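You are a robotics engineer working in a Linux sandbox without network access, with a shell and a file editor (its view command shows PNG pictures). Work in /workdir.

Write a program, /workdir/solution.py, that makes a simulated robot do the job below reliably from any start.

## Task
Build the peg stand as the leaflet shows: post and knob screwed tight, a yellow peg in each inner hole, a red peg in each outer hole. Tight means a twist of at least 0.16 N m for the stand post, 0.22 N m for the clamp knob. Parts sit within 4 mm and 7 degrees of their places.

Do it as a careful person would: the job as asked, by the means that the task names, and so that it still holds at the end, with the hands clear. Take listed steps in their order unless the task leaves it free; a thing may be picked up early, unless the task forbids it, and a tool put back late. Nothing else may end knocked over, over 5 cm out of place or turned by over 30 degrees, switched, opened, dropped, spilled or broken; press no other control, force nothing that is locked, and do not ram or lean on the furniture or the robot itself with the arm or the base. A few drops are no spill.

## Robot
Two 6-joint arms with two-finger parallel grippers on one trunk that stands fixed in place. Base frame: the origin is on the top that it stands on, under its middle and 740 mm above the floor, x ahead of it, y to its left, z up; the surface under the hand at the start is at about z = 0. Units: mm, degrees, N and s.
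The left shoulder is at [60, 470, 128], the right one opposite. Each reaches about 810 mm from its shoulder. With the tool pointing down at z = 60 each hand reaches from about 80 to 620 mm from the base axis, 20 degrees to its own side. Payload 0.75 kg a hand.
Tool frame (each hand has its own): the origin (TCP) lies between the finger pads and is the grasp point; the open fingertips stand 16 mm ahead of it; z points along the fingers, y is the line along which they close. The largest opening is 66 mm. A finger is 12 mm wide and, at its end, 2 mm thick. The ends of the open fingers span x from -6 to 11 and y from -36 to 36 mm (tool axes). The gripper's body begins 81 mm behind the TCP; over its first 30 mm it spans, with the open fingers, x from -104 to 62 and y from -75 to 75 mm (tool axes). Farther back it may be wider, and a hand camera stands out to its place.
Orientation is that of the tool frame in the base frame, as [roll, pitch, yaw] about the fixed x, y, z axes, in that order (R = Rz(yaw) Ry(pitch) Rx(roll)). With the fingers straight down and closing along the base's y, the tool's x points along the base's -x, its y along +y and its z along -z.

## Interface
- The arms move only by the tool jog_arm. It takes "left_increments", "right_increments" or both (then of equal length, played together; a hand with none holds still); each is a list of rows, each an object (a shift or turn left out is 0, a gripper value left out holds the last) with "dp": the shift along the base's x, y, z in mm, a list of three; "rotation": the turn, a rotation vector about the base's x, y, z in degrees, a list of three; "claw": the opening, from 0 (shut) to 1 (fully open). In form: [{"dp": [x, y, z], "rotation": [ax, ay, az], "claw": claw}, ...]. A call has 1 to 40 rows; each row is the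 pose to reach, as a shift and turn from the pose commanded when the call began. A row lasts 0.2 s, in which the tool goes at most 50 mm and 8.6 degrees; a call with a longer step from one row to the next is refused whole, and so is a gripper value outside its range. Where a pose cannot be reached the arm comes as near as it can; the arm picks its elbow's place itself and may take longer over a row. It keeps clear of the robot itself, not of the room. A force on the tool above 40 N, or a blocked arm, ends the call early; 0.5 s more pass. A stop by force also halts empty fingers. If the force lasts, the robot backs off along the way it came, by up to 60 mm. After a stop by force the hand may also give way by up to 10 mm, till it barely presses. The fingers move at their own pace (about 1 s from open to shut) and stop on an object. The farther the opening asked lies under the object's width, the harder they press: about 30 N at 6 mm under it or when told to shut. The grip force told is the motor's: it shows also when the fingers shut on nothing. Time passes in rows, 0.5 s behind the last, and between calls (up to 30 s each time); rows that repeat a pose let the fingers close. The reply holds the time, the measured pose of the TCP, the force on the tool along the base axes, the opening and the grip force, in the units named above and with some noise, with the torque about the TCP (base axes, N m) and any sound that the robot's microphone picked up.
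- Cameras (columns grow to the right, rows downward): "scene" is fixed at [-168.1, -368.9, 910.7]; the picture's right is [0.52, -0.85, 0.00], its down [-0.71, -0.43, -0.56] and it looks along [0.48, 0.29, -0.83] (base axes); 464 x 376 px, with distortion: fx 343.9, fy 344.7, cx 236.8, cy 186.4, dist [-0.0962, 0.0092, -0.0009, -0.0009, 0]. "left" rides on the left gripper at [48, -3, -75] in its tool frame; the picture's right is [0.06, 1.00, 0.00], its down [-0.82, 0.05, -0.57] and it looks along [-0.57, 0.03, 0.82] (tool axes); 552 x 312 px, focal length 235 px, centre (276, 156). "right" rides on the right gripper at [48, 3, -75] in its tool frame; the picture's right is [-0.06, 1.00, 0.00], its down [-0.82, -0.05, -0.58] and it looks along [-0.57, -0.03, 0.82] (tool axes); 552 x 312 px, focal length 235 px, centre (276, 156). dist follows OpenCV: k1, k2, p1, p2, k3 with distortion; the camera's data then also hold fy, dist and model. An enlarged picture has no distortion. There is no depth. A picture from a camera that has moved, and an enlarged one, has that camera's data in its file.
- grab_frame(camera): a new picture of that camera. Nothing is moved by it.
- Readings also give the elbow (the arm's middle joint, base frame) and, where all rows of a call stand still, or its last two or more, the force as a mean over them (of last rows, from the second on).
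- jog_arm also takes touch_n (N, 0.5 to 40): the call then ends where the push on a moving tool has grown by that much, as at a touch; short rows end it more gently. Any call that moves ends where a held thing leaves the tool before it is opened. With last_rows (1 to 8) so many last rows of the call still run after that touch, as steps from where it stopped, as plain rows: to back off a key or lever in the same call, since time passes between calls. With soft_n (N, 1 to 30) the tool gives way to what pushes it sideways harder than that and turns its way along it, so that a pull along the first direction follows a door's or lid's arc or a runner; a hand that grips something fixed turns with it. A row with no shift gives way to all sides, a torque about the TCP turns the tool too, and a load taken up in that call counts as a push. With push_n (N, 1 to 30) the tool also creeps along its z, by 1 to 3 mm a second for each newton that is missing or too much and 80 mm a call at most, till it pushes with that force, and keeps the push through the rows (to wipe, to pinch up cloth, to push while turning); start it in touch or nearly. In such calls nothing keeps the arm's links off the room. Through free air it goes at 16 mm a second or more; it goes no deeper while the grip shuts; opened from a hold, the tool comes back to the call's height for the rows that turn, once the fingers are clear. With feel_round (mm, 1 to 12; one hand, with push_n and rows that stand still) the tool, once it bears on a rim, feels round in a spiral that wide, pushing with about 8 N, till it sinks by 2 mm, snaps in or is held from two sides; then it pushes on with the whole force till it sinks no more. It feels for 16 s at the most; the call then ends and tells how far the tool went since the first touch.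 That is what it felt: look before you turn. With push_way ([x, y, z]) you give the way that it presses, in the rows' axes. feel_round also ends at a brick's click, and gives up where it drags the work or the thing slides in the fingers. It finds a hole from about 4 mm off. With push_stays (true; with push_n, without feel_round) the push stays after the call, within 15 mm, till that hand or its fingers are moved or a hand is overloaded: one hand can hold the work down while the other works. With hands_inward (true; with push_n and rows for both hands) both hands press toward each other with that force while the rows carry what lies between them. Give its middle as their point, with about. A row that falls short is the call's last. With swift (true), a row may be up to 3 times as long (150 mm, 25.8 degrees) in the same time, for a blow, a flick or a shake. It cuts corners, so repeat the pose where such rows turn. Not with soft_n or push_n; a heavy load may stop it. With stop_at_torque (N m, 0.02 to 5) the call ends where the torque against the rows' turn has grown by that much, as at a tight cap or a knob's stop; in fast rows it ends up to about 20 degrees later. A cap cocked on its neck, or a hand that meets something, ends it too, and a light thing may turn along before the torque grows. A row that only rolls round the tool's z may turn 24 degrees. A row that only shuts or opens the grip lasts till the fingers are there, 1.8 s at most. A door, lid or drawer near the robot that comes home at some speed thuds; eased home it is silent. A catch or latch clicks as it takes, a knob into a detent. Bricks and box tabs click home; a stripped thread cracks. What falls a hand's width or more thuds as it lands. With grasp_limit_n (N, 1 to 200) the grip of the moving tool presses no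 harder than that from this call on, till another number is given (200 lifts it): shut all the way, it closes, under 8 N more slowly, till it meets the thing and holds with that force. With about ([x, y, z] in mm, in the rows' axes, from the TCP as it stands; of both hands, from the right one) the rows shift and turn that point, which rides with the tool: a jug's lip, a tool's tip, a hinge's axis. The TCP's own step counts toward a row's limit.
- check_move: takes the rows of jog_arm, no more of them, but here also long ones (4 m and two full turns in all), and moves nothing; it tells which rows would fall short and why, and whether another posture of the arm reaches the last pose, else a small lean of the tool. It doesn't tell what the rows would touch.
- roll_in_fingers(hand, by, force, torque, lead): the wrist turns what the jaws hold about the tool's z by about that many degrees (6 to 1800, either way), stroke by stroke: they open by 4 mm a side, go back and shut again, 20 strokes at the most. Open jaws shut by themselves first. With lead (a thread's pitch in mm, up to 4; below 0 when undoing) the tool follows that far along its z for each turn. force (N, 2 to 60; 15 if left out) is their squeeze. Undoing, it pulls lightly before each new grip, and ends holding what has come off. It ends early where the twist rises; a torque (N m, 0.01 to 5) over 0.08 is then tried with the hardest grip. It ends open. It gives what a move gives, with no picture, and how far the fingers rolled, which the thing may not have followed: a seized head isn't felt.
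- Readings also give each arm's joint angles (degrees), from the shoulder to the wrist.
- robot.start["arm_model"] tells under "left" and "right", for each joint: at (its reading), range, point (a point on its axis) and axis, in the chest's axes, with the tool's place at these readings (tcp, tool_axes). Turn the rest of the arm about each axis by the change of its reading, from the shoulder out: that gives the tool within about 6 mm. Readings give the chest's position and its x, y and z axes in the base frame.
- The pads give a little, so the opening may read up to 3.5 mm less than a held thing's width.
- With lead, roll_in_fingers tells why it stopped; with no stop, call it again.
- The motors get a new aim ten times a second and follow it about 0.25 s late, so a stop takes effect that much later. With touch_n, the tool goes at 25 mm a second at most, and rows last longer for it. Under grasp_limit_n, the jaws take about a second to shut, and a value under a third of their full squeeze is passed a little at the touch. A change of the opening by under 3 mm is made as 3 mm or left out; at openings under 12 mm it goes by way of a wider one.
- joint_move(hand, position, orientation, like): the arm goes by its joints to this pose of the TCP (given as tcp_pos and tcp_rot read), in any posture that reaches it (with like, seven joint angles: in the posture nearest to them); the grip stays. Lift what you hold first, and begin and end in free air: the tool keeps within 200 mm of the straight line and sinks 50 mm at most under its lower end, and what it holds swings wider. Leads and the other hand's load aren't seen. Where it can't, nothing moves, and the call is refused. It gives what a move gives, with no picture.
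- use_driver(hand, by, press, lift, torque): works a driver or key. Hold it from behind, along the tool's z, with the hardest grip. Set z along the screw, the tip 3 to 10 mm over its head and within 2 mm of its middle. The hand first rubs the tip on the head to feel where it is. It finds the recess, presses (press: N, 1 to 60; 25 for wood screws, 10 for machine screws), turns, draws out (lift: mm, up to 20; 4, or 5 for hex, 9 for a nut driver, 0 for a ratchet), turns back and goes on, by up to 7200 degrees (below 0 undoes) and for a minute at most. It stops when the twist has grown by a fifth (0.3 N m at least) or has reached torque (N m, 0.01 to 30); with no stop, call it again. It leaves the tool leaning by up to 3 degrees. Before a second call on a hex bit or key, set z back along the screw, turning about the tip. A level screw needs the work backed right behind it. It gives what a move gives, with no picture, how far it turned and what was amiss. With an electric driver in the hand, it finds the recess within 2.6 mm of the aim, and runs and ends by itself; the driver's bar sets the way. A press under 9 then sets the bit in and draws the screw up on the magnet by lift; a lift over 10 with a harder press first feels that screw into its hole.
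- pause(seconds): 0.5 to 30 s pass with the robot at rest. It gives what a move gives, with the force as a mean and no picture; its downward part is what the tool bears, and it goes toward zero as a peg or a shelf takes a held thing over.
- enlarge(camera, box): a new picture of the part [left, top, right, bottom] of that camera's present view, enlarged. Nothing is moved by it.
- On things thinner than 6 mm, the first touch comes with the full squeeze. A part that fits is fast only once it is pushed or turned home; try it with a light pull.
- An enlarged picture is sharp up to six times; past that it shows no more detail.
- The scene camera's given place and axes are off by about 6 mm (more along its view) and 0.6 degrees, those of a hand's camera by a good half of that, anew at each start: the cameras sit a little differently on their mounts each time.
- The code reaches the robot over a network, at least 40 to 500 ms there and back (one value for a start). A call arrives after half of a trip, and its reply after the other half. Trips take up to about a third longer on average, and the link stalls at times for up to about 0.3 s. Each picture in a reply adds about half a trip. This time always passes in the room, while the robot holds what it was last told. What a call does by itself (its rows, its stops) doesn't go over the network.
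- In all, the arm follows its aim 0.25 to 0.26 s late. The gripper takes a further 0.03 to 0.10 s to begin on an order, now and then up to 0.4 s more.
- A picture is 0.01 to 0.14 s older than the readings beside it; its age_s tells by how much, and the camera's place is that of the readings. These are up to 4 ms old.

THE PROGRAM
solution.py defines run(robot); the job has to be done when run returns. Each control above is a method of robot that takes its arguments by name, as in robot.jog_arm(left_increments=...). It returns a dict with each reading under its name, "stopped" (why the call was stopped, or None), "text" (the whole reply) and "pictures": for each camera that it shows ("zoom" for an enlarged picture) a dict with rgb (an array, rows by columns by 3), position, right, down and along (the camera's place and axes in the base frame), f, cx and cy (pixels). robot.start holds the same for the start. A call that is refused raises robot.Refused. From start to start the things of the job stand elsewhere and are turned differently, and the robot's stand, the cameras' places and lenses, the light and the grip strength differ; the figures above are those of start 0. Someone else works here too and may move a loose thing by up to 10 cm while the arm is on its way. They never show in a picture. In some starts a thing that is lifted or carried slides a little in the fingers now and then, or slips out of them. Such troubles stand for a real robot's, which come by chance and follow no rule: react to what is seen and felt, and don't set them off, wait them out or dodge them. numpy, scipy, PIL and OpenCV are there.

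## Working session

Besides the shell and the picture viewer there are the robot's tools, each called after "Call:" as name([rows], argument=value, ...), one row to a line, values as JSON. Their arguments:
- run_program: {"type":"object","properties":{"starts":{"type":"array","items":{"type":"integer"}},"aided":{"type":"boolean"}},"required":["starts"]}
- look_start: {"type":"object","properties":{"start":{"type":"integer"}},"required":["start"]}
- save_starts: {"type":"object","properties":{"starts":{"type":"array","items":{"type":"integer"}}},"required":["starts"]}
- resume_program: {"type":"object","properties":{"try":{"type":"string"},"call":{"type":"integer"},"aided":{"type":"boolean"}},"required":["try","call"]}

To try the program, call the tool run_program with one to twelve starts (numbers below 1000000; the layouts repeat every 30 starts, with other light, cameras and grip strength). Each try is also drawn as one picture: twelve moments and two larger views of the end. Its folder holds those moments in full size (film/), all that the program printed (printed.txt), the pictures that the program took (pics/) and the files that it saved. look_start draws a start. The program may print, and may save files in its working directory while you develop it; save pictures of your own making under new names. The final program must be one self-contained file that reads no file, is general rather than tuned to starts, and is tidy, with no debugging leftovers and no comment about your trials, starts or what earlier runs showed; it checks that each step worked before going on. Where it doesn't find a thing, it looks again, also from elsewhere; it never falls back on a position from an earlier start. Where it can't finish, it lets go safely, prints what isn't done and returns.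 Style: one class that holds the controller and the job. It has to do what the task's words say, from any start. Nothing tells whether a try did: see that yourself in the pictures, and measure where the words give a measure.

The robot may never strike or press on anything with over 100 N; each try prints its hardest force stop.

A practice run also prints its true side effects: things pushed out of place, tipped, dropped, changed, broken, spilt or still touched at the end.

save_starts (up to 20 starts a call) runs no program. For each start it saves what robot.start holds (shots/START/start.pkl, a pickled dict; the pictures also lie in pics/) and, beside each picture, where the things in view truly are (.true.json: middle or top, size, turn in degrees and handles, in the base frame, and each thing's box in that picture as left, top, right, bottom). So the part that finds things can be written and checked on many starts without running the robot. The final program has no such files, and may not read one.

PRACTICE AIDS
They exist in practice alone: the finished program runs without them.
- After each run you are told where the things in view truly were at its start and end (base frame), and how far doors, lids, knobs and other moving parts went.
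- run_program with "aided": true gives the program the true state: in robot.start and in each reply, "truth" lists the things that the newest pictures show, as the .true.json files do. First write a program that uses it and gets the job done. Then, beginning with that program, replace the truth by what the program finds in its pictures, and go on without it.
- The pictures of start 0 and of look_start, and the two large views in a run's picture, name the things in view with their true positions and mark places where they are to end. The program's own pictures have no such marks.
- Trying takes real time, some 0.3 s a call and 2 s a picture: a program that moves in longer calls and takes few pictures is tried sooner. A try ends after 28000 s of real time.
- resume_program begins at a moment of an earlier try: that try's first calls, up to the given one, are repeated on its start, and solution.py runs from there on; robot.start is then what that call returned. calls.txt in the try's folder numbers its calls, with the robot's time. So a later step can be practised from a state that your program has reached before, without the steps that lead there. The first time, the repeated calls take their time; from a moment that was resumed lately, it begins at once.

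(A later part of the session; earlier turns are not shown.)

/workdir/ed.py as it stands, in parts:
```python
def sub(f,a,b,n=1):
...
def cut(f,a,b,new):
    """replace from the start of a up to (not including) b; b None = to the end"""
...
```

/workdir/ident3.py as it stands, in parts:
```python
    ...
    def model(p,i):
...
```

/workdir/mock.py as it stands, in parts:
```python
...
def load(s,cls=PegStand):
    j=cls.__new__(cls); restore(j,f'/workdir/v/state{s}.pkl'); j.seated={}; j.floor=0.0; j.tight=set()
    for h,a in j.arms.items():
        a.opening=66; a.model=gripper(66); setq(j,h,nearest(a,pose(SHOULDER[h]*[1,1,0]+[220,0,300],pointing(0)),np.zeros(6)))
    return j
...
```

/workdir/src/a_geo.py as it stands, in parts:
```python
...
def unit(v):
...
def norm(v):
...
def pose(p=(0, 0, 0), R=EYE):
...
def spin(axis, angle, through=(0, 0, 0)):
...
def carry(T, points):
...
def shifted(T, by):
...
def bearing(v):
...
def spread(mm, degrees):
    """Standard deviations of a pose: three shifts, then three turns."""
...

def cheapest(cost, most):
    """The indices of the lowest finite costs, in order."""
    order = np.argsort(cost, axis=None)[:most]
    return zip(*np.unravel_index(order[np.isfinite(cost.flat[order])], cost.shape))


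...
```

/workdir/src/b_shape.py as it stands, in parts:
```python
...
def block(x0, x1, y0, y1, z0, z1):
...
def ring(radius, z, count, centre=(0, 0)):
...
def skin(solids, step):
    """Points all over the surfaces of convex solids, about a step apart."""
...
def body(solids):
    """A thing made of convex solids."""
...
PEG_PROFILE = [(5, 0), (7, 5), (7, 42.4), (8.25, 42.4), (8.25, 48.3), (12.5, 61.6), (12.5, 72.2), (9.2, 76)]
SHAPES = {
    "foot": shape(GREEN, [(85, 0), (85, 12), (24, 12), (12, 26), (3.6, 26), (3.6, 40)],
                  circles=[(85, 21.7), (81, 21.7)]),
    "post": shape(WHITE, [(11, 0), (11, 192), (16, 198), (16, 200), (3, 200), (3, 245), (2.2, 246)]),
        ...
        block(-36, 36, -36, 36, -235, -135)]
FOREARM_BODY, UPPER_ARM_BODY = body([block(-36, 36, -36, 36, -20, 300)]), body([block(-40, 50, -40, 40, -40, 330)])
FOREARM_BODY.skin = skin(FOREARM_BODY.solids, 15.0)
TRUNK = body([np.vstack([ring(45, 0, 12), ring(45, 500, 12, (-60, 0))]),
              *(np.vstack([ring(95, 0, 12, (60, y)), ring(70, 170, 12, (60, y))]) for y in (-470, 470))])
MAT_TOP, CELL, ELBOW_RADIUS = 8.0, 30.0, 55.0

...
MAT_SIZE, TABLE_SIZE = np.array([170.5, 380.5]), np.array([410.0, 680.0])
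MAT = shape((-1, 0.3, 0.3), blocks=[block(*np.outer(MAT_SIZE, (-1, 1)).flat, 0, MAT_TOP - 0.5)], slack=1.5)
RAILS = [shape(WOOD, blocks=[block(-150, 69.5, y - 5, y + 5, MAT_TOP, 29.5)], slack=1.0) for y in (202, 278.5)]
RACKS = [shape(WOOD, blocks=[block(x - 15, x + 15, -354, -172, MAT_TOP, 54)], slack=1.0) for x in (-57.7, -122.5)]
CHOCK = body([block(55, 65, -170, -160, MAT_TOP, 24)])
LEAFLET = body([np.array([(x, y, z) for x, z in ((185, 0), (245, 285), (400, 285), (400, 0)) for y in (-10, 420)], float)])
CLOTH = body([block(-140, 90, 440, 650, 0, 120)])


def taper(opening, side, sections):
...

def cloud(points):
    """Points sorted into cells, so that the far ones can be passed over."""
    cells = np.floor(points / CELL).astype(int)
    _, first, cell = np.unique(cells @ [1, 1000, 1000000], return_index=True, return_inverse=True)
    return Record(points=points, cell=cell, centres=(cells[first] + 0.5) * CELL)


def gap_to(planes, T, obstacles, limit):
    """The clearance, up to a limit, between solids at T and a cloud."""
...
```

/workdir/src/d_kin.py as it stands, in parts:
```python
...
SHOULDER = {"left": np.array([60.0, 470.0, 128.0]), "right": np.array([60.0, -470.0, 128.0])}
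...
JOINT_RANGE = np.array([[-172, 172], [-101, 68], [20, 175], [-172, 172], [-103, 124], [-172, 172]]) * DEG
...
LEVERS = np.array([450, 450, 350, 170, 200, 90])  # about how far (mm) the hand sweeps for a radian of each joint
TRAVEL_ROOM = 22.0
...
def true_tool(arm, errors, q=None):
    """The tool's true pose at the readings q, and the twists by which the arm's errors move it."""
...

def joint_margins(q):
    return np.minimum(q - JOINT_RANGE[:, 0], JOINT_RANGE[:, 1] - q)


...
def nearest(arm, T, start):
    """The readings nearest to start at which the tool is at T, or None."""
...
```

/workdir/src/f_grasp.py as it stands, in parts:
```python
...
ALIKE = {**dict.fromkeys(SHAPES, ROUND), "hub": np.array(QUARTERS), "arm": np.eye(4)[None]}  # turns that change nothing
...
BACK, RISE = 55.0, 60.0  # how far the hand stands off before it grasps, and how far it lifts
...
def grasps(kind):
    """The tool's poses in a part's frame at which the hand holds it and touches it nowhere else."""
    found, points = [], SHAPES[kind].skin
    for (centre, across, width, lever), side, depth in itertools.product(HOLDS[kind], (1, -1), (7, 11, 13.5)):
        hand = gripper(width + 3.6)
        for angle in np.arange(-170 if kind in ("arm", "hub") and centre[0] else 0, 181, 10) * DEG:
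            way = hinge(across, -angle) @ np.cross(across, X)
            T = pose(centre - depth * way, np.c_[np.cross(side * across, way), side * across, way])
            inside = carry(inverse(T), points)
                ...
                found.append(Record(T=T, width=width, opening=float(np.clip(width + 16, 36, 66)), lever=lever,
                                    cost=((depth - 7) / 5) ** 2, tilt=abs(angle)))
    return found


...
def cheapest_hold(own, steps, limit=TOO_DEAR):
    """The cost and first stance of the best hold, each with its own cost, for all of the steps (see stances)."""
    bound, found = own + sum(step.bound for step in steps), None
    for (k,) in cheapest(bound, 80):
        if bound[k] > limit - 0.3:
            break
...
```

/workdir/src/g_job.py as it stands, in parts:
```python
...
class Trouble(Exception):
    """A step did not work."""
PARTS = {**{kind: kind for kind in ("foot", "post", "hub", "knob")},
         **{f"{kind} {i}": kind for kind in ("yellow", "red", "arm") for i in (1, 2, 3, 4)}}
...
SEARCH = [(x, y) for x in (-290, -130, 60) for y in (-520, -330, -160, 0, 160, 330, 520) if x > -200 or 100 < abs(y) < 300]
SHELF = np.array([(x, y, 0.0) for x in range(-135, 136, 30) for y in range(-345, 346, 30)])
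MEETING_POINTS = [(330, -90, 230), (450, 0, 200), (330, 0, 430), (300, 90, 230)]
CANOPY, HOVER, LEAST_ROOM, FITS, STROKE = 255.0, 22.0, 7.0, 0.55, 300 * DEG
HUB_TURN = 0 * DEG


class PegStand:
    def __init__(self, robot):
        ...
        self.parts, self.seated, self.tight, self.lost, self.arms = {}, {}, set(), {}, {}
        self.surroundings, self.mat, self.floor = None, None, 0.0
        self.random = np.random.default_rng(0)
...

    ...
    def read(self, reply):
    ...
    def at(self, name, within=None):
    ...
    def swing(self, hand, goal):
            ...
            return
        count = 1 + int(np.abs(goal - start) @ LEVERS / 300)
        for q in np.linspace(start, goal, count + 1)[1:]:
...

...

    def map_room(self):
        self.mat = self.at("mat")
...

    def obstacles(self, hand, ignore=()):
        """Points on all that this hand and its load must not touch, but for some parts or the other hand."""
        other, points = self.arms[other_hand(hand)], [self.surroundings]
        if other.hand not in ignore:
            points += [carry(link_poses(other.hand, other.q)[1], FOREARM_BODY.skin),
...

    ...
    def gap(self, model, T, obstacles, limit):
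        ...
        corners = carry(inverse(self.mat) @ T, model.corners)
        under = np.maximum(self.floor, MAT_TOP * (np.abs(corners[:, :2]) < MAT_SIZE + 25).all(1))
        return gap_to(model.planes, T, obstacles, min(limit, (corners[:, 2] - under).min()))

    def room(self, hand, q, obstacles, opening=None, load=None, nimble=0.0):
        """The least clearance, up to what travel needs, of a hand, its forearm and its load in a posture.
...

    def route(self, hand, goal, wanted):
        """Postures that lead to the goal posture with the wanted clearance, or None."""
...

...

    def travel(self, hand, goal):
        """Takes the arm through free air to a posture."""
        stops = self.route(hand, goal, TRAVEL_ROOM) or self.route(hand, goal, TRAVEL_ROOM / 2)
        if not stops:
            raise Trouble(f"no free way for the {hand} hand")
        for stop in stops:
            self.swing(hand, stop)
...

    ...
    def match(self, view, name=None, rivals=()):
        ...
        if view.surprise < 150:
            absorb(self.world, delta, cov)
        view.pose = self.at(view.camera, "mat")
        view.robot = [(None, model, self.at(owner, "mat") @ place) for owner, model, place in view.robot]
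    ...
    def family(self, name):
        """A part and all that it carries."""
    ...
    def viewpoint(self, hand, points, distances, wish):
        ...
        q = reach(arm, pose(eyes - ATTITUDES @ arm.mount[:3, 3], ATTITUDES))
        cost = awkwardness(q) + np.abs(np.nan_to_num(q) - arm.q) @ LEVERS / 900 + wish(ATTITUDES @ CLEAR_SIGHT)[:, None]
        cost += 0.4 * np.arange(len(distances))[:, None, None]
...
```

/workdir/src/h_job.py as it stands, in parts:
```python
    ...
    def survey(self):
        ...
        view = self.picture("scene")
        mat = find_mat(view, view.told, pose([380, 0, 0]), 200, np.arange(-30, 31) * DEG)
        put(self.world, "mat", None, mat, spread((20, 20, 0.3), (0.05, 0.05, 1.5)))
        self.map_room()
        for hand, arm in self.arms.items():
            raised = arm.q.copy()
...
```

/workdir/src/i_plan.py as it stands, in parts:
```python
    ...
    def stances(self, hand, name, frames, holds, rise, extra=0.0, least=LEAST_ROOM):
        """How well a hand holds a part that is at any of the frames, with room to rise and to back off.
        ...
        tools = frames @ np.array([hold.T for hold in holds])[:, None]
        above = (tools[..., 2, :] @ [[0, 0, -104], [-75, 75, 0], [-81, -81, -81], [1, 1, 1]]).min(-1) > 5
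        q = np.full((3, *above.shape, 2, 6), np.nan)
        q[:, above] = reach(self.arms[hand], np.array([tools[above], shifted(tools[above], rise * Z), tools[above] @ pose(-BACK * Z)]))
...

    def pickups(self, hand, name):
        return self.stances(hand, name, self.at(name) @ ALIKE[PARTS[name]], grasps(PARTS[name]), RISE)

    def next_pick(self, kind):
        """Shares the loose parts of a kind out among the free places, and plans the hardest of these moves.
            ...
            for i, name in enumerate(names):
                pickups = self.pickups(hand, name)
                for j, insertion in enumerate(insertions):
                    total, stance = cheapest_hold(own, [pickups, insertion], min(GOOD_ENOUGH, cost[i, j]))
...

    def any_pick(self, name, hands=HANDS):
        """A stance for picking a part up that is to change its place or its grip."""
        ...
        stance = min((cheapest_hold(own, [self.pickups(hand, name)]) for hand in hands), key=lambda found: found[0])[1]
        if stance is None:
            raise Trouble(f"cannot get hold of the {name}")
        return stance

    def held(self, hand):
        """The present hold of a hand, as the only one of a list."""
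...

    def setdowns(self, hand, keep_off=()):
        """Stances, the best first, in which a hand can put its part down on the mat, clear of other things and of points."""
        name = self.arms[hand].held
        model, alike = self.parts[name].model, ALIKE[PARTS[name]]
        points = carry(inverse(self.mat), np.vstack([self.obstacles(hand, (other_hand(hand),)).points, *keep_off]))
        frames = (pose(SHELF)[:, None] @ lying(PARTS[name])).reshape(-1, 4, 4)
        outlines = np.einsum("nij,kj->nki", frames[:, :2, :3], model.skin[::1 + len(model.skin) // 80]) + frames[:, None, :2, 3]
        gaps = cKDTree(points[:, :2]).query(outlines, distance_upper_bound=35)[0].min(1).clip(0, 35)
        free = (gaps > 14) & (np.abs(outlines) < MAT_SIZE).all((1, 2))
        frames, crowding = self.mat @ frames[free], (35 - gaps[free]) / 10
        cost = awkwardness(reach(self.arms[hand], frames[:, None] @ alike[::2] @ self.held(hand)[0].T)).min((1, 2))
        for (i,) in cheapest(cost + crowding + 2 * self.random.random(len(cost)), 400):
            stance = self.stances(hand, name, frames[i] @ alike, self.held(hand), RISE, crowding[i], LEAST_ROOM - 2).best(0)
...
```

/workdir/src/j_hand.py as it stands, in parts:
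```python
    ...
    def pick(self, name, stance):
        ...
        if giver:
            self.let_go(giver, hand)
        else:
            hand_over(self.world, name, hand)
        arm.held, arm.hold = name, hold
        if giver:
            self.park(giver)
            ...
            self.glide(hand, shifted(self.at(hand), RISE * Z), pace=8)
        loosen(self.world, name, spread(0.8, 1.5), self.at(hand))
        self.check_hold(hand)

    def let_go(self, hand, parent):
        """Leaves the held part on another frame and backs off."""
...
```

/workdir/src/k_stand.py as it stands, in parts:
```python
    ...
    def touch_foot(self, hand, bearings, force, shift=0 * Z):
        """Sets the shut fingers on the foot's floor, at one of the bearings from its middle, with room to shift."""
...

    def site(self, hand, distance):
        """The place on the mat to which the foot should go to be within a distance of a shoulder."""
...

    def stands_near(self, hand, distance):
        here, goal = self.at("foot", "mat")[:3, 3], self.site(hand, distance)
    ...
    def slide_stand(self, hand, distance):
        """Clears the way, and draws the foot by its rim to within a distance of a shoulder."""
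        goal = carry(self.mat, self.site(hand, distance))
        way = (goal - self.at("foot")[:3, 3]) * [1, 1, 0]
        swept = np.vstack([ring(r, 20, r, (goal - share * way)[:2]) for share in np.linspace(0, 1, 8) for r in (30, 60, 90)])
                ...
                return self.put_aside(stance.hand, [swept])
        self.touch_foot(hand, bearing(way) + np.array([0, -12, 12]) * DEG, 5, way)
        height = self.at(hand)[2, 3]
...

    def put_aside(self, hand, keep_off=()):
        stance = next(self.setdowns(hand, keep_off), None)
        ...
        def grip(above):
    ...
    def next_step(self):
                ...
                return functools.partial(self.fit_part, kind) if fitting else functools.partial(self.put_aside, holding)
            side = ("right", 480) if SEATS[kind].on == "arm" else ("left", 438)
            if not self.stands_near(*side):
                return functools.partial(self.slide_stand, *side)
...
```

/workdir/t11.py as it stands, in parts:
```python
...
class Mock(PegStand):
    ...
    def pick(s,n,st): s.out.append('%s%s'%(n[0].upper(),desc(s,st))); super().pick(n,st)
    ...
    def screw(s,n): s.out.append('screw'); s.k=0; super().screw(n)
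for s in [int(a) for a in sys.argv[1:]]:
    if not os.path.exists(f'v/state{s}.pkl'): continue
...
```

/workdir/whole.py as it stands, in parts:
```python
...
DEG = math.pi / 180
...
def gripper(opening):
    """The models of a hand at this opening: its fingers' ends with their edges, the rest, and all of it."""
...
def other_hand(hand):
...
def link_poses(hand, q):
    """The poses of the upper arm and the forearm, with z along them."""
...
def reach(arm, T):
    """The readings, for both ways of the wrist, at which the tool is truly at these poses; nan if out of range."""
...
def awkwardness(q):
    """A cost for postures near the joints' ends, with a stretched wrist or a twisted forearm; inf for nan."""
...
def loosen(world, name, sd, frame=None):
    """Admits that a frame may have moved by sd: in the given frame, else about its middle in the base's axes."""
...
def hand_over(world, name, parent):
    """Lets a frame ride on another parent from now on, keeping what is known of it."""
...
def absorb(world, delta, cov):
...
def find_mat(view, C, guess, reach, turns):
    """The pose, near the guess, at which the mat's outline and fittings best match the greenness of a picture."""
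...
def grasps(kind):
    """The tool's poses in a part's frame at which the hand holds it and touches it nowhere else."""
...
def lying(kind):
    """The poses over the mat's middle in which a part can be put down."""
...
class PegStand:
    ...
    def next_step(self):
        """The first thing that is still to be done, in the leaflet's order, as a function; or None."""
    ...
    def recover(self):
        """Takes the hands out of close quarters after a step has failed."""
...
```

```bash
cd /workdir && cat ed.py lib.py && cat > e1.py <<'E'
from ed import *
cut('g_job.py','    def route(self','    def travel(self','''    def route(self, hand, goal, wanted, attempts):
        """Postures that lead to the goal posture with the wanted clearance, or None.

        Ways are grown from both ends until they meet; near the ends there may be as little room as at them."""
        arm, obstacles, load = self.arms[hand], self.obstacles(hand), self.load(hand)
        ends = [(q, self.room(hand, q, obstacles, load=load)) for q in (arm.q, goal)]

        def free(q):
            needed = min([wanted] + [min(room - 1, 0.7 * room) + wanted * sweep(q - end) / 350 for end, room in ends])
            return self.room(hand, q, obstacles, load=load) >= needed

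        def clear(a, b):
            line = np.linspace(a, b, 2 + int(sweep(b - a) / (8 + wanted / 2)))[1:]
            return all(map(free, line[np.argsort((np.arange(len(line)) * 0.382 + 0.5) % 1)]))

        def step_aside(q, length):
            T = true_tool(arm, arm.errors, q)[0]
            ways = [Z, unit((SHOULDER[hand] - T[:3, 3]) * [1, 1, 0]), -T[:3, 2], unit(self.random.normal(size=3))]
            moved = nearest(arm, shifted(T, length * unit(self.random.random(4) ** 2 @ ways)), q)
            if moved is None or sweep(moved - q) > 4 * length or self.random.random() < 0.3:
                moved = q + length * unit(self.random.normal([0, -0.7, 0, 0, 0, 0])) / LEVERS
            return np.clip(moved, *(JOINT_RANGE + [2 * DEG, -2 * DEG]).T)

        if clear(arm.q, goal):
            return [goal]
        trees = [[[arm.q]], [[goal]]]
        for attempt in range(attempts):
            side = attempt % 2
            own = trees[side][int(len(trees[side]) * self.random.random() ** 0.7) if attempt > 12 else 0]
            q = step_aside(own[-1], self.random.uniform(30, 170))
            if not clear(own[-1], q):
                continue
            trees[side].append(own + [q])
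            for branch in sorted(trees[1 - side], key=lambda branch: sweep(branch[-1] - q))[:2]:
                if clear(branch[-1], q):
                    way, stops = (own + [q] + branch[::-1])[::-1 if side else 1], []
                    while len(way) > 1:
                        way = way[next(i for i in range(len(way) - 1, 0, -1) if i == 1 or clear(way[0], way[i])):]
                        stops.append(way[0])
                    return stops
        return None

''')
sub('g_job.py','''        stops = self.route(hand, goal, TRAVEL_ROOM) or self.route(hand, goal, TRAVEL_ROOM / 2)
        if not stops:
            raise Trouble(f"no free way for the {hand} hand")
''','''        for wanted, attempts in ((TRAVEL_ROOM, 400), (14, 600), (LEAST_ROOM + 1, 1500)):
            stops = self.route(hand, goal, wanted, attempts)
            if stops:
                break
        else:
            raise Trouble(f"no free way for the {hand} hand")
''')
sub('d_kin.py','''def joint_margins(q):''','''def sweep(change):
    """About how far (mm) the hand moves, at most, when the joints change by so much."""
    return np.abs(change) @ LEVERS


def joint_margins(q):''')
sub('g_job.py','int(np.abs(goal - start) @ LEVERS / 300)','int(sweep(goal - start) / 300)')
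sub('g_job.py','np.abs(np.nan_to_num(q) - arm.q) @ LEVERS / 900','sweep(np.nan_to_num(q) - arm.q) / 900')
E
python e1.py; grep -n "map_room\|surroundings\|self.mat\b" src/*.py | wc -l
```

```text
def sub(f,a,b,n=1):
    f='/workdir/src/'+f if not f.startswith(('/','.')) else f
    s=open(f).read(); assert s.count(a)>=1,(f,a); assert n==0 or s.count(a)==1,('many',f,a); open(f,'w').write(s.replace(a,b))
def cut(f,a,b,new):
    """replace from the start of a up to (not including) b; b None = to the end"""
    f='/workdir/src/'+f if not f.startswith(('/','.')) else f
    s=open(f).read(); i=s.index(a); j=len(s) if b is None else s.index(b,i+1); open(f,'w').write(s[:i]+new+s[j:])
import glob,pickle,json,sys,os,time
_src=''.join(open(_f).read() for _f in sorted(glob.glob('/workdir/src/[a-z]_*.py')))
try:
    if open('/workdir/whole.py').read()!=_src: raise OSError
except OSError: open('/workdir/whole.py','w').write(_src)
exec(compile(_src,'/workdir/whole.py','exec'))
from mt import mont
def draw(view,edges,im=None,col=None,k=1):
    if im is None: im=cv2.resize(np.clip(view.rgb,0,255).astype(np.uint8)[...,::-1],None,fx=k,fy=k,interpolation=cv2.INTER_CUBIC).copy()
    if edges is None: return im
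    tr=getattr(edges,'trust',np.ones(len(edges.pixels)))
    for p,t in zip(edges.pixels,tr):
        c=col or ((255,0,255) if t>0.5 else (0,0,255))
        cv2.circle(im,tuple((((p+0.5)*k-0.5)*8).round().astype(int)),6,c,-1,cv2.LINE_AA,3)
    return im
19
```

```bash
cd /workdir && cat > e1.py <<'E'
from ed import *
cut('g_job.py','    def map_room(self','    def obstacles','')
sub('g_job.py','''        other, points = self.arms[other_hand(hand)], [self.surroundings]
''','''        other, points = self.arms[other_hand(hand)], [TRUNK.skin, carry(self.mat, FURNITURE)]
''')
sub('g_job.py','self.surroundings, self.mat, self.floor = None, None, 0.0','self.mat, self.floor = None, 0.0')
sub('g_job.py','''            absorb(self.world, delta, cov)
        view.pose = self.at(view.camera, "mat")''','''            absorb(self.world, delta, cov)
        self.mat, view.pose = self.at("mat"), self.at(view.camera, "mat")''')
sub('h_job.py','''        mat = find_mat(view, view.told, pose([380, 0, 0]), 200, np.arange(-30, 31) * DEG)
        put(self.world, "mat", None, mat, spread((20, 20, 0.3), (0.05, 0.05, 1.5)))
        self.map_room()
''','''        self.mat = find_mat(view, view.told, pose([380, 0, 0]), 200, np.arange(-30, 31) * DEG)
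        put(self.world, "mat", None, self.mat, spread((20, 20, 0.3), (0.05, 0.05, 1.5)))
''')
sub('h_job.py','''        self.map_room()
''','')
sub('b_shape.py','''CLOTH = body([block(-140, 90, 440, 650, 0, 120)])
''','''CLOTH = body([block(-140, 90, 440, 650, 0, 120)])
FURNITURE = np.vstack([skin(model.solids, 6) for model in (*RAILS, *RACKS, CHOCK)] + [skin(LEAFLET.solids + CLOTH.solids, 20)])
''')
sub('b_shape.py','''MAT_TOP, CELL''','''TRUNK.skin = skin(TRUNK.solids, 20.0)
MAT_TOP, CELL''')
sub('b_shape.py','''def cloud(points):''','''def ground(points):
    """The height of the mat or the table under points in the mat's frame."""
    return MAT_TOP * (np.abs(points[..., :2]) < MAT_SIZE).all(-1)


def cloud(points):''')
sub('i_plan.py','''        return self.stances(hand, name, self.at(name) @ ALIKE[PARTS[name]], grasps(PARTS[name]), RISE)
''','''        corners = carry(self.at(name, "mat"), self.parts[name].model.corners)
        frame = shifted(self.at(name), max(0, (ground(corners) - corners[:, 2]).max()) * Z)
        return self.stances(hand, name, frame @ ALIKE[PARTS[name]], grasps(PARTS[name]), RISE)
''')
sub('g_job.py','''SHELF = np.array([(x, y, 0.0) for x in range(-135, 136, 30) for y in range(-345, 346, 30)])''','''SHELF = np.array([(x, y, 0.0) for x in range(-285, 286, 30) for y in range(-525, 346, 30)])''')
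sub('i_plan.py','''        frames = (pose(SHELF)[:, None] @ lying(PARTS[name])).reshape(-1, 4, 4)
''','''        frames = (pose(SHELF + np.outer(ground(SHELF) - MAT_TOP, Z))[:, None] @ lying(PARTS[name])).reshape(-1, 4, 4)
''')
sub('i_plan.py','''        free = (gaps > 14) & (np.abs(outlines) < MAT_SIZE).all((1, 2))
        frames, crowding = self.mat @ frames[free], (35 - gaps[free]) / 10
''','''        beyond = (np.abs(outlines) - MAT_SIZE).max(2)
        free = (gaps > 14) & ((beyond.max(1) < 0) | (beyond.min(1) > 30))
        frames, crowding = self.mat @ frames[free], (35 - gaps[free]) / 10 + 4 * (beyond.min(1) > 0)[free]
''')
sub('i_plan.py','''can put its part down on the mat, clear of other things and of points.''','''can put its part down, clear of other things and of points.''')
cut('k_stand.py','    def site(self','    def stands_near','''    def in_the_way(self, sites):
        """For each loose part, whether the foot would meet it on its way to each of the sites (in the mat's frame)."""
        here, meets = self.at("foot", "mat")[:2, 3], {}
        ways = sites[:, None, :2] - here
        for name in self.parts.keys() - self.family("foot"):
            points = carry(self.at(name, "mat"), self.parts[name].model.skin[::4])[:, :2] - here
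            share = ((points * ways).sum(-1) / ((ways ** 2).sum(-1) + 1e-6)).clip(0, 1)
            meets[name] = ((np.linalg.norm(points - share[..., None] * ways, axis=-1) < FOOT_RADIUS + 8) & (share > 0)).any(1)
        return meets

    def site(self, hand, distance):
        """The place on the mat to which the foot should go to be within a distance of a shoulder."""
        here = self.at("foot", "mat")[:3, 3]
        sites = np.array([(x, y, MAT_TOP) for x in range(-120, -39, 8) for y in range(-76, 109, 4)])
        own, other = (np.linalg.norm((carry(self.mat, sites) - SHOULDER[h])[:, :2], axis=1) for h in (hand, other_hand(hand)))
        cost = ((own - distance).clip(0) / 10) ** 2 + other / 200 + np.linalg.norm(sites - here, axis=1) / 300
        return sites[np.argmin(cost + ((-85 - sites[:, 0]).clip(0) / 30) ** 2 + 0.6 * sum(self.in_the_way(sites).values()))]

''')
cut('k_stand.py','''        goal = carry(self.mat, self.site(hand, distance))
''','''        self.touch_foot(hand, bearing(way)''','''        site = self.site(hand, distance)
        goal = carry(self.mat, site)
        way = (goal - self.at("foot")[:3, 3]) * [1, 1, 0]
        for name, meets in sorted(self.in_the_way(site[None]).items()):
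            if meets[0]:
                stance = self.any_pick(name)
                self.pick(name, stance)
                return self.put_aside(stance.hand)
''')
cut('k_stand.py','''    def put_aside(self''','''        if stance is None:
            raise Trouble(f"no room''','''    def put_aside(self, hand):
        stance = next(self.setdowns(hand), None)
''')
sub('i_plan.py','''    def setdowns(self, hand, keep_off=()):
        """Stances, the best first, in which a hand can put its part down, clear of other things and of points."""''','''    def setdowns(self, hand):
        """Stances, the best first, in which a hand can put its part down, clear of other things and of the foot's way."""''')
sub('i_plan.py','''        points = carry(inverse(self.mat), np.vstack([self.obstacles(hand, (other_hand(hand),)).points, *keep_off]))
''','''        stops = [self.at("foot", "mat")[:3, 3], *(self.site(*side) for side in SIDES["knob" in self.tight:])]
        track = np.vstack([np.linspace(a, b, 10) for a, b in zip(stops, stops[1:])])
        points = np.vstack([carry(inverse(self.mat), self.obstacles(hand, (other_hand(hand),)).points),
                            *(ring(r, 0, r // 2, spot) for spot in track for r in (30, 60, 90))])
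''')
sub('k_stand.py','''            side = ("right", 480) if SEATS[kind].on == "arm" else ("left", 438)
''','''            side = SIDES[SEATS[kind].on == "arm"]
''')
sub('g_job.py','''HUB_TURN = 0 * DEG
''','''HUB_TURN = 0 * DEG
SIDES = [("left", 438), ("right", 480)]  # how near to which shoulder the stand should be: for screwing, for the pegs
''')
sub('b_shape.py','''SHAPES = {
''','''FOOT_RADIUS = 85
SHAPES = {
''')
sub('b_shape.py','''[(85, 0), (85, 12), (24, 12)''','''[(FOOT_RADIUS, 0), (FOOT_RADIUS, 12), (24, 12)''')
sub('b_shape.py','''circles=[(85, 21.7), (81, 21.7)]''','''circles=[(FOOT_RADIUS, 21.7), (81, 21.7)]''')
sub('./mock.py','''j.seated={}; j.floor=0.0; j.tight=set()''','''j.seated={}; j.floor=0.0; j.tight=set(); j.mat=j.at('mat')''')
E
python e1.py; export OMP_NUM_THREADS=1; (timeout 560 python t11.py 0 1 2 3 4 5 6 7 8 9 10 11 12 > v/a.txt 2>&1 & timeout 560 python t11.py 13 14 15 16 17 18 19 20 21 22 23 24 26 > v/b.txt 2>&1; wait; cat v/a.txt v/b.txt)
```

```text
0 slide Al0.0(t0 w27) down slide Pr0.0(t100) >0.0 screw Hr0.1(t40 w58) >0.4 Al0.0(t10 w27) >0.0 Al0.0(t20 w27) >0.4 . . Kr0.0(t40 w32) >0.0 screw slide . . . . . . . . | sim 1179 pics 163 cpu 21
1 slide Pr0.6(t90) >0.0 screw Hl0.4(t20 w58) >0.1 . . . . Kr0.0(t40 w32) >0.1 screw slide . . . . . . . . | sim 1165 pics 159 cpu 22
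2 slide Al0.0(t0 w27) down slide Pr1.7(t90) >0.0 screw Hl0.1(t10 w58) >0.1 . !!cannot get hold of the arm 2@<module> !!cannot get hold of the arm 2@<module> !!cannot get hold of the arm 2@<module> | sim 350 pics 44 cpu 8
3 slide Pr0.7(t80) >0.0 screw Hl0.2(t40 w58) >0.3 . . . . Kr0.0(t30 w32) >0.0 screw slide . . . . . . . . | sim 1181 pics 157 cpu 22
4 slide Pr0.5(t90) >0.1 screw Hr0.1(t40 w58) >0.6 Al0.0(t90 w11) >0.5 . . . Kr0.0(t40 w32) >0.0 screw slide . . . . . . . . | sim 1156 pics 158 cpu 22
5 slide Pr0.0(t80) >0.0 screw Hl0.0(t30 w58) >0.3 Al1.2(t90 w11) >0.0 Al0.0(t90 w11) >0.0 . Al0.1(t50 w27) down . Kr0.0(t40 w32) >0.0 screw slide . . . . . . . . | sim 1226 pics 160 cpu 34
6 slide Pl0.5(t90) >0.0 screw Hl0.2(t30 w58) >0.2 . . . . Kr0.1(t40 w32) >0.1 screw slide . . . . . . . . | sim 1183 pics 156 cpu 25
7 slide Pr0.0(t100) >0.0 screw Hr0.1(t40 w58) >0.7 Al0.2(t90 w11) >0.0 . . . Kr0.0(t40 w32) >0.0 screw slide . . . . . . . . | sim 1160 pics 156 cpu 19
8 slide Pr0.0(t90) >0.0 screw Hl0.3(t10 w58) >0.3 . . . . Kr0.0(t40 w32) >0.0 screw slide . . . . . . . . | sim 1174 pics 159 cpu 17
9 slide Al0.0(t0 w27) down slide Pr0.0(t80) >0.1 screw Hr1.9(t40 w17) >1.3 !!cannot get hold of the arm 3@<module> !!cannot get hold of the arm 3@<module> !!cannot get hold of the arm 3@<module> | sim 279 pics 35 cpu 6
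10 slide Pr0.4(t80) >0.1 screw Hl0.0(t30 w58) >0.0 Al0.8(t0 w27) >0.0 . . . Kr0.0(t40 w32) >0.0 screw slide . . . . . . . . | sim 1187 pics 158 cpu 16
11 slide Al0.0(t0 w27) down slide Pr0.0(t80) >0.0 screw Hl0.2(t20 w58) >0.0 . . . . Kr0.0(t40 w32) >0.0 screw slide . . . . . . . . | sim 1204 pics 163 cpu 18
12 slide Al0.4(t0 w27) down slide Pl0.3(t90) >0.0 screw Hl0.3(t10 w58) >0.1 Al0.4(t90 w11) >0.1 Al0.0(t10 w27) >1.1 Al0.0(t20 w27) >0.0 . Kr0.0(t40 w32) >0.0 screw slide . . . . . . . . | sim 1209 pics 163 cpu 27
13 slide Al0.0(t0 w27) down slide Pr0.0(t90) >0.0 screw Hl0.0(t20 w58) >0.2 !!cannot get hold of the arm 4@<module> !!cannot get hold of the arm 4@<module> !!cannot get hold of the arm 4@<module> | sim 289 pics 34 cpu 8
14 slide Al0.2(t0 w27) down slide Pr0.0(t80) >0.0 screw Hl0.0(t20 w58) >0.0 . Al0.7(t30 w27) >0.0 . . Kr0.0(t40 w32) >0.4 screw slide . . . . . . . . | sim 1220 pics 165 cpu 28
15 slide Al0.6(t0 w27) down slide Pl0.0(t90) >0.0 screw Hl0.5(t20 w58) >0.1 . Al0.8(t30 w27) >0.0 Al0.0(t0 w27) >0.6 . Kr0.1(t50 w32) >0.0 screw slide . . . . . . . . | sim 1184 pics 164 cpu 31
16 slide Pr0.0(t60) >0.2 screw Hl0.0(t30 w58) >0.0 . Al0.0(t10 w27) >0.0 . . Kr0.1(t40 w32) >0.0 screw slide . . . . . . . . | sim 1183 pics 158 cpu 44
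17 slide Pl0.0(t60) >0.1 screw Hr0.3(t50 w58) >0.1 . . . . Kr0.1(t40 w32) >0.0 screw slide . . . . . . . . | sim 1128 pics 156 cpu 25
18 slide Pr0.4(t100) >0.0 screw Hl0.9(t10 w58) >0.2 . . . . Kr0.0(t40 w32) >0.0 screw slide . . . . . . . . | sim 1166 pics 158 cpu 17
19 slide Pr0.1(t90) >0.0 screw Hl0.2(t30 w58) >0.2 !!cannot get hold of the arm 3@<module> !!cannot get hold of the arm 3@<module> !!cannot get hold of the arm 3@<module> | sim 247 pics 28 cpu 5
20 slide Pr0.0(t80) >0.1 screw Hl0.1(t20 w58) >0.2 . . . . Kr0.0(t40 w32) >0.1 screw slide . . . . . . . . | sim 1172 pics 158 cpu 21
21 slide Pr0.0(t90) >0.0 screw Hr1.1(t50 w58) >0.2 Al0.0(t90 w11) >0.0 . . . Kr0.0(t40 w32) >0.0 screw slide . . . . . . . . | sim 1172 pics 158 cpu 18
22 slide Al0.5(t0 w27) down slide Hl0.0(t0 w17) down slide Pr0.1(t100) >0.0 screw Hl0.3(t20 w58) >0.2 . . . . Kr0.0(t40 w32) >0.0 screw slide . . . . . . . . | sim 1231 pics 169 cpu 22
23 slide Al0.3(t90 w11) down slide Al0.0(t0 w27) down slide Pr0.0(t100) >0.0 screw Hl0.0(t20 w58) >0.0 Al0.0(t90 w11) >0.1 . . . Kr0.1(t50 w32) >0.0 screw slide . . . . . . . . | sim 1242 pics 167 cpu 26
24 slide Pr1.4(t100) >0.0 screw Hl0.0(t30 w17) >0.0 . . . . Kr0.0(t40 w32) >0.0 screw slide . . . . . . . . | sim 1162 pics 158 cpu 21
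26 slide Al0.6(t0 w27) down slide Pr0.0(t100) >0.0 screw Hl0.0(t10 w58) >0.1 !!cannot get hold of the arm 4@<module> !!cannot get hold of the arm 4@<module> !!cannot get hold of the arm 4@<module> | sim 282 pics 33 cpu 7
```

```bash
cd /workdir && export OMP_NUM_THREADS=1 && cat > t12.py <<'E'
import sys
args=sys.argv[1:]; sys.argv=sys.argv[:1]
exec(open('t11.py').read().split('for s in [int(a)')[0])
def why(s,h,q,o,op):
    arm=s.arms[h]; T, forearm = true_tool(arm, arm.errors, q)[0], link_poses(h, q)[1]
    model = gripper(2 * round(op / 2))
    return [s.gap(model.ends,T,o,40),s.gap(model.bulk,T,o,40),s.gap(FOREARM_BODY,forearm,o,40),carry(inverse(s.mat)@T,model.ends.corners)[:,2].min()]
class M2(Mock):
    def any_pick(s,n,*a):
        try: return super().any_pick(n,*a)
        except Trouble:
            print(n,pr(s.at(n,'mat')),'foot',s.at('foot','mat')[:3,3],'low',carry(s.at(n,'mat'),s.parts[n].model.corners)[:,2].min())
            for m in s.parts:
                if m!=n and m[0] in 'ahkp': print('    ',m,pr(s.at(m,'mat')))
            h='left'; o=s.obstacles(h,(n,'right')); rows=[]
            for g in grasps('arm'):
                for q in reach(s.arms[h],s.at(n)@g.T):
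                    if awkwardness(q)<5:
                        w=why(s,h,q,o,g.opening); rows.append((min(w[0]+6,w[1],w[2]),np.array(w),g.width,g.tilt/DEG,g.cost,g.T[:3,3],awkwardness(q)))
            for r in sorted(rows,key=lambda r:-r[0])[:5]: print('  ',*[round(float(x),1) if np.ndim(x)==0 else x for x in r])
            raise
for s in map(int,args):
    j=load(s,M2); j.lost={}; j.out=[]; j.t=j.pics=j.k=0; bad=0
    for n in PARTS:
        if n not in j.parts: print('missing',n); j.parts[n]=put(j.world,n,'mat',pose([100,100,0])@lying('arm')[3],np.ones(6),SHAPES[PARTS[n]])
    for i in range(60):
        step=j.next_step()
        if not step or bad>0: break
        try: step()
        except Trouble as e: print(s,e); bad+=1; j.recover()
E
(python t12.py 2 9  > v/a.txt & python t12.py 13 19  > v/b.txt; wait; cat v/a.txt v/b.txt)
```

```text
arm 2 [136.8  50.   38.8] [  0.    8.6 120. ] foot [-96.6 106.6   7.6] low 7.499173021301107
     post [-96.9 106.9  33.9] [-0.8 -0.1 41.1]
     hub [-99.1 108.9 233.9] [  0.3  -0.8 -63.9]
     knob [  57.9 -270.9    5.2] [-0.9 -1.   0. ]
     arm 1 [113.8 301.8  41.1] [  -0.2   -0.7 -125.7]
     arm 3 [-87.6 115.  268.3] [-0.8  2.7 26.1]
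     arm 4 [-11.2 318.2  43.1] [  3.    0.2 -89.9]
   9.5 [ 6.7  9.5 10.5 14.7] 27.0 30.0 0.0 [48.5  0.   0.1] 1.0
   9.5 [ 6.8  9.5 10.5 14.8] 27.0 30.0 0.0 [48.5  0.   0.1] 0.1
   7.0 [ 9.9  7.  10.1 17.9] 27.0 30.0 0.6 [50.5  0.   3.5] 1.0
   7.0 [ 9.9  7.  10.1 17.9] 27.0 30.0 0.6 [50.5  0.   3.5] 0.1
   5.6 [11.8  5.6  9.3 19.8] 27.0 30.0 1.7 [51.8  0.   5.7] 1.0
2 cannot get hold of the arm 2
arm 3 [138.8 332.1  42.4] [  1.9   9.  -87.9] foot [-87.5 100.8   8.6] low 9.590585190048813
     post [-87.8 100.9  34.9] [-0.7  0.2 85.7]
     hub [-90.1 101.6 234.8] [-0.6 -0.2 55.7]
     knob [  58.6 -269.3    8.3] [-1.1 -1.6  0. ]
     arm 1 [ 99.2 385.4  40.6] [  -0.5   -1.6 -118.1]
     arm 2 [75.  11.5 38.8] [ 0.   8.6 90. ]
     arm 4 [-218.2  346.9   32.9] [  1.5   5.6 -18.5]
   1.6 [16.2  1.6 40.  29.5] 14.8 20.0 1.7 [16.4  0.   6.7] 2.4
   1.6 [15.1  1.6 40.  27. ] 14.8 20.0 0.6 [17.2  0.   4.3] 2.4
   1.6 [16.1  1.6 40.  28.7] 14.8 20.0 1.7 [16.4  0.   6.7] 2.4
   1.6 [15.1  1.6 40.  26.3] 14.8 20.0 0.6 [17.2  0.   4.3] 2.4
   1.6 [15.1  1.6 40.  27. ] 14.8 20.0 0.6 [17.2  0.   4.3] 0.0
9 cannot get hold of the arm 3
arm 4 [-191.9  328.3   -1.3] [-176.2   -0.2  -92.5] foot [-87.4  81.4  10. ] low -1.7700627588068003
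     post [-87.8  81.8  36.3] [-1.3  0.5 62.6]
     hub [-91.1  85.4 236.3] [-1.2 -0.6 17.6]
     knob [  58.6 -269.6    8.8] [-2.2 -1.2  0. ]
     arm 1 [-20.6 347.5  38.9] [  1.2  -2.9 -57. ]
     arm 2 [166.3 233.1  40.5] [ -3.3   8.8 126.5]
     arm 3 [105.  198.5  38.8] [  0.    8.6 -90. ]
   1.9 [-4.1 33.8 40.   0.9] 27.0 180.0 1.7 [ 89.    0.  -19.5] 1.6
   1.9 [-4.1 33.8 40.   0.9] 27.0 180.0 1.7 [ 89.    0.  -19.5] 0.0
   1.8 [-4.2 20.  40.   0.8] 27.0 180.0 1.7 [ 45.    0.  -19.5] 0.9
   1.8 [-4.2 33.8 40.   0.8] 27.0 180.0 1.7 [ 45.    0.  -19.5] 0.0
   1.5 [-4.5 27.6 40.   0.5] 27.0 170.0 1.7 [ 91.3   0.  -19.3] 0.0
13 cannot get hold of the arm 4
arm 3 [-47.5 145.    7.6] [178.5  -0.3 175.1] foot [-97.5  38.1   9.5] low 7.714177643709271
     post [-97.5  38.5  35.8] [-0.1  0.9 86.6]
     hub [-97.7  41.6 235.7] [  0.4   0.8 116.6]
     knob [  79.7 -268.5    8.7] [-1.4 -1.1  0. ]
     arm 1 [-10.8 318.2  41.9] [ -0.4  -0.2 -90. ]
     arm 2 [ 88.1 229.5  39.5] [-1.5  8.5 70.5]
     arm 4 [-159.8  240.2   35.8] [ 10.3  10.6 107.1]
   8.4 [ 2.4 22.9 40.  10.4] 27.0 170.0 1.7 [ 91.3   0.  -19.3] 3.1
   8.4 [ 2.4 22.9 40.  10.4] 27.0 170.0 1.7 [ 91.3   0.  -19.3] 0.0
   8.1 [ 2.1 23.2 40.  10.1] 27.0 160.0 1.7 [ 93.6   0.  -18.7] 1.1
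   8.0 [ 2.  23.2 40.  10. ] 27.0 160.0 1.7 [ 93.6   0.  -18.7] 0.0
   7.8 [ 1.8 22.9 40.   9.8] 27.0 170.0 1.7 [ 91.3   0.  -19.3] 3.1
19 cannot get hold of the arm 3
```

```bash
cd /workdir && cat > e1.py <<'E'
from ed import *
sub('b_shape.py','''FURNITURE = np.vstack([skin(model.solids, 6) for model in (*RAILS, *RACKS, CHOCK)] + [skin(LEAFLET.solids + CLOTH.solids, 20)])
''','''FURNITURE = np.vstack([*(skin(model.solids, 6) for model in (*RAILS, *RACKS, CHOCK)), skin(LEAFLET.solids + CLOTH.solids, 20),
                       MAT.points[MAT.points[:, 2] > 7][::6]])
''')
sub('g_job.py','''        under = np.maximum(self.floor, MAT_TOP * (np.abs(corners[:, :2]) < MAT_SIZE + 25).all(1))
        return gap_to(model.planes, T, obstacles, min(limit, (corners[:, 2] - under).min()))
''','''        return gap_to(model.planes, T, obstacles, min(limit, (corners[:, 2] - ground(corners).clip(self.floor)).min()))
''')
sub('i_plan.py','''        above = (tools[..., 2, :] @ [[0, 0, -104], [-75, 75, 0], [-81, -81, -81], [1, 1, 1]]).min(-1) > 5
''','''        extremes = np.swapaxes(inverse(self.mat) @ tools @ HAND_EXTREMES.T, -1, -2)
        above = (extremes[..., 2] > ground(extremes)).all(-1)
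''')
sub('b_shape.py','''FOREARM_BODY, UPPER_ARM_BODY =''','''HAND_EXTREMES = np.array([(0, -75, -76, 1), (0, 75, -76, 1), (-104, 0, -76, 1), (62, 0, -61, 1), (2, 0, 16.5, 1)])
FOREARM_BODY, UPPER_ARM_BODY =''')
sub('f_grasp.py','cheapest(bound, 80)','cheapest(bound, 200)')
sub('f_grasp.py','''                                    cost=((depth - 7) / 5) ** 2, tilt=abs(angle)))
    return found
''','''                                    cost=((depth - 7) / 5) ** 2, tilt=abs(angle), askew=np.eye(4)))
    return found


@functools.lru_cache(maxsize=None)
def loose_grasps(kind):
    """The grasps, and more with the hand leaning sideways, so that the part turns as the fingers close."""
    leans = [spin(X, angle * DEG, 7 * Z) for angle in (-14, 14)]
    return grasps(kind) + [Record(**{**vars(hold), "T": hold.T @ S, "askew": S, "cost": hold.cost + 4})
                           for hold in grasps(kind) for S in leans]
''')
cut('i_plan.py','    def pickups(self','    def next_pick','''    def pickups(self, hand, name, holds, least=LEAST_ROOM):
        corners = carry(self.at(name, "mat"), self.parts[name].model.corners)
        frame = shifted(self.at(name), max(0, (ground(corners) - corners[:, 2]).max()) * Z)
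        return self.stances(hand, name, frame @ ALIKE[PARTS[name]], holds, RISE, least=least)

''')
sub('i_plan.py','pickups = self.pickups(hand, name)\n','pickups = self.pickups(hand, name, grasps(kind))\n')
cut('i_plan.py','    def any_pick(self','    def held(self','''    def any_pick(self, name):
        """A stance for picking a part up that is to change its place or its grip."""
        holds = loose_grasps(PARTS[name])
        own = np.array([hold.cost - hold.lever / 2 + hold.tilt + 1.5 for hold in holds])
        for least in (LEAST_ROOM, 4, 1):
            stance = min((cheapest_hold(own, [self.pickups(hand, name, holds, least)]) for hand in HANDS), key=lambda found: found[0])[1]
            if stance:
                return stance
        raise Trouble(f"cannot get hold of the {name}")

''')
sub('i_plan.py','''        cost = awkwardness(reach(self.arms[hand], frames[:, None] @ alike[::2] @ self.held(hand)[0].T)).min((1, 2))
''','''        past = distance_to_way(carry(self.mat, stops[1]), SHOULDER[hand], frames[:, :3, 3])
        crowding += 4 * (1 - past / 230).clip(0)
        cost = awkwardness(reach(self.arms[hand], frames[:, None] @ alike[::2] @ self.held(hand)[0].T)).min((1, 2))
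''')
sub('a_geo.py','''def cheapest(cost''','''def distance_to_way(point, start, end):
    """How far, as seen from above, points lie from straight ways."""
    point, way = (point - start)[..., :2], (end - start)[..., :2]
    share = ((point * way).sum(-1) / ((way ** 2).sum(-1) + 1e-6)).clip(0, 1)
    return np.linalg.norm(point - share[..., None] * way, axis=-1)


def cheapest(cost''')
cut('k_stand.py','''        here, meets = self.at("foot", "mat")[:2, 3], {}''','''        return meets''','''        here, meets = self.at("foot", "mat")[:3, 3], {}
        for name in self.parts.keys() - self.family("foot"):
            points = carry(self.at(name, "mat"), self.parts[name].model.skin[::4])
            distances = distance_to_way(points, here, sites[:, None]).min(1)
            meets[name] = distances < min(FOOT_RADIUS + 8, distance_to_way(points, here, here).min() - 1)
''')
sub('j_hand.py','''            self.let_go(giver, hand)
        else:
            hand_over(self.world, name, hand)
        arm.held, arm.hold = name, hold
''','''            self.let_go(giver, hand)
        put(self.world, name, hand, hold.askew @ inverse(grasp), np.zeros(6))
        arm.held, arm.hold = name, hold
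''')
sub('j_hand.py','''        loosen(self.world, name, spread(0.8, 1.5), self.at(hand))
''','''        loosen(self.world, name, spread((1.5, 0.3, 1.5), 1.5), self.at(hand))
''')
E
python e1.py; export OMP_NUM_THREADS=1; (timeout 560 python t11.py 2 9 0 22 > v/a.txt 2>&1 & timeout 560 python t11.py 13 19 26 23 > v/b.txt 2>&1; wait; cat v/a.txt v/b.txt)
```

```text
2 slide Al0.0(t0 w27) down slide Pr0.5(t90) >0.0 screw Hl0.1(t10 w58) >0.1 . Al0.2(t10 w27) >0.2 . . Kr0.1(t50 w32) >0.0 screw slide . . . . . . . . | sim 1218 pics 165 cpu 37
9 slide Al0.0(t0 w27) down slide Pr0.0(t80) >0.1 screw Hr1.9(t40 w17) >1.3 Al0.5(t14 w27) >0.0 Al0.0(t10 w27) >0.1 . . Kr0.1(t50 w32) >0.0 screw slide . . . . . . . . | sim 1187 pics 165 cpu 28
0 slide Al0.0(t0 w27) down slide Pr0.0(t100) >0.0 screw Hr0.1(t40 w58) >0.4 Al0.0(t10 w27) >0.0 . . . Kr0.0(t40 w32) >0.0 screw slide . . . . . . . . | sim 1199 pics 163 cpu 23
22 slide Al0.5(t0 w27) down slide Hl0.0(t0 w17) down slide Pr0.1(t100) >0.0 screw Hl0.3(t20 w58) >0.2 . . . . Kr0.0(t40 w32) >0.0 screw slide Yr0.1(t40) !!no free way for the right hand@pick . . . . . . . . | sim 1240 pics 169 cpu 36
13 slide Al0.0(t0 w27) down slide Pr0.0(t90) >0.0 screw Hl0.0(t20 w58) >0.2 Al1.4(t150 w27) . Ar0.6(t40 w27) >0.1 Al0.0(t10 w27) >0.0 . Kr0.0(t40 w32) >0.0 screw slide . . . . . . . . | sim 1245 pics 167 cpu 33
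19 slide Pr0.1(t90) >0.0 screw Hl0.2(t30 w58) >0.2 Al0.6(t170 w27) . . . . Kr0.0(t40 w32) >0.0 screw slide . . . . . !!no free way for the left hand@insert >0.3 !!no free way for the left hand@insert >0.3 !!no free way for the left hand@insert | sim 976 pics 127 cpu 90
26 slide Al0.6(t0 w27) down slide Pr0.0(t100) >0.0 screw Hl0.0(t10 w58) >0.1 Al0.4(t170 w27) . Al0.0(t10 w27) >0.0 . . Kr0.0(t40 w32) >0.0 screw slide . . . . . . . . | sim 1233 pics 166 cpu 29
23 slide Al0.0(t90 w11) down slide Al0.0(t0 w27) down slide Pr0.0(t100) >0.0 screw Hl0.0(t20 w58) >0.0 Al0.0(t90 w11) >0.1 . Al0.8(t20 w27) >0.0 . Kr0.1(t50 w32) >0.0 screw slide . . . . . . . . | sim 1237 pics 167 cpu 28
```

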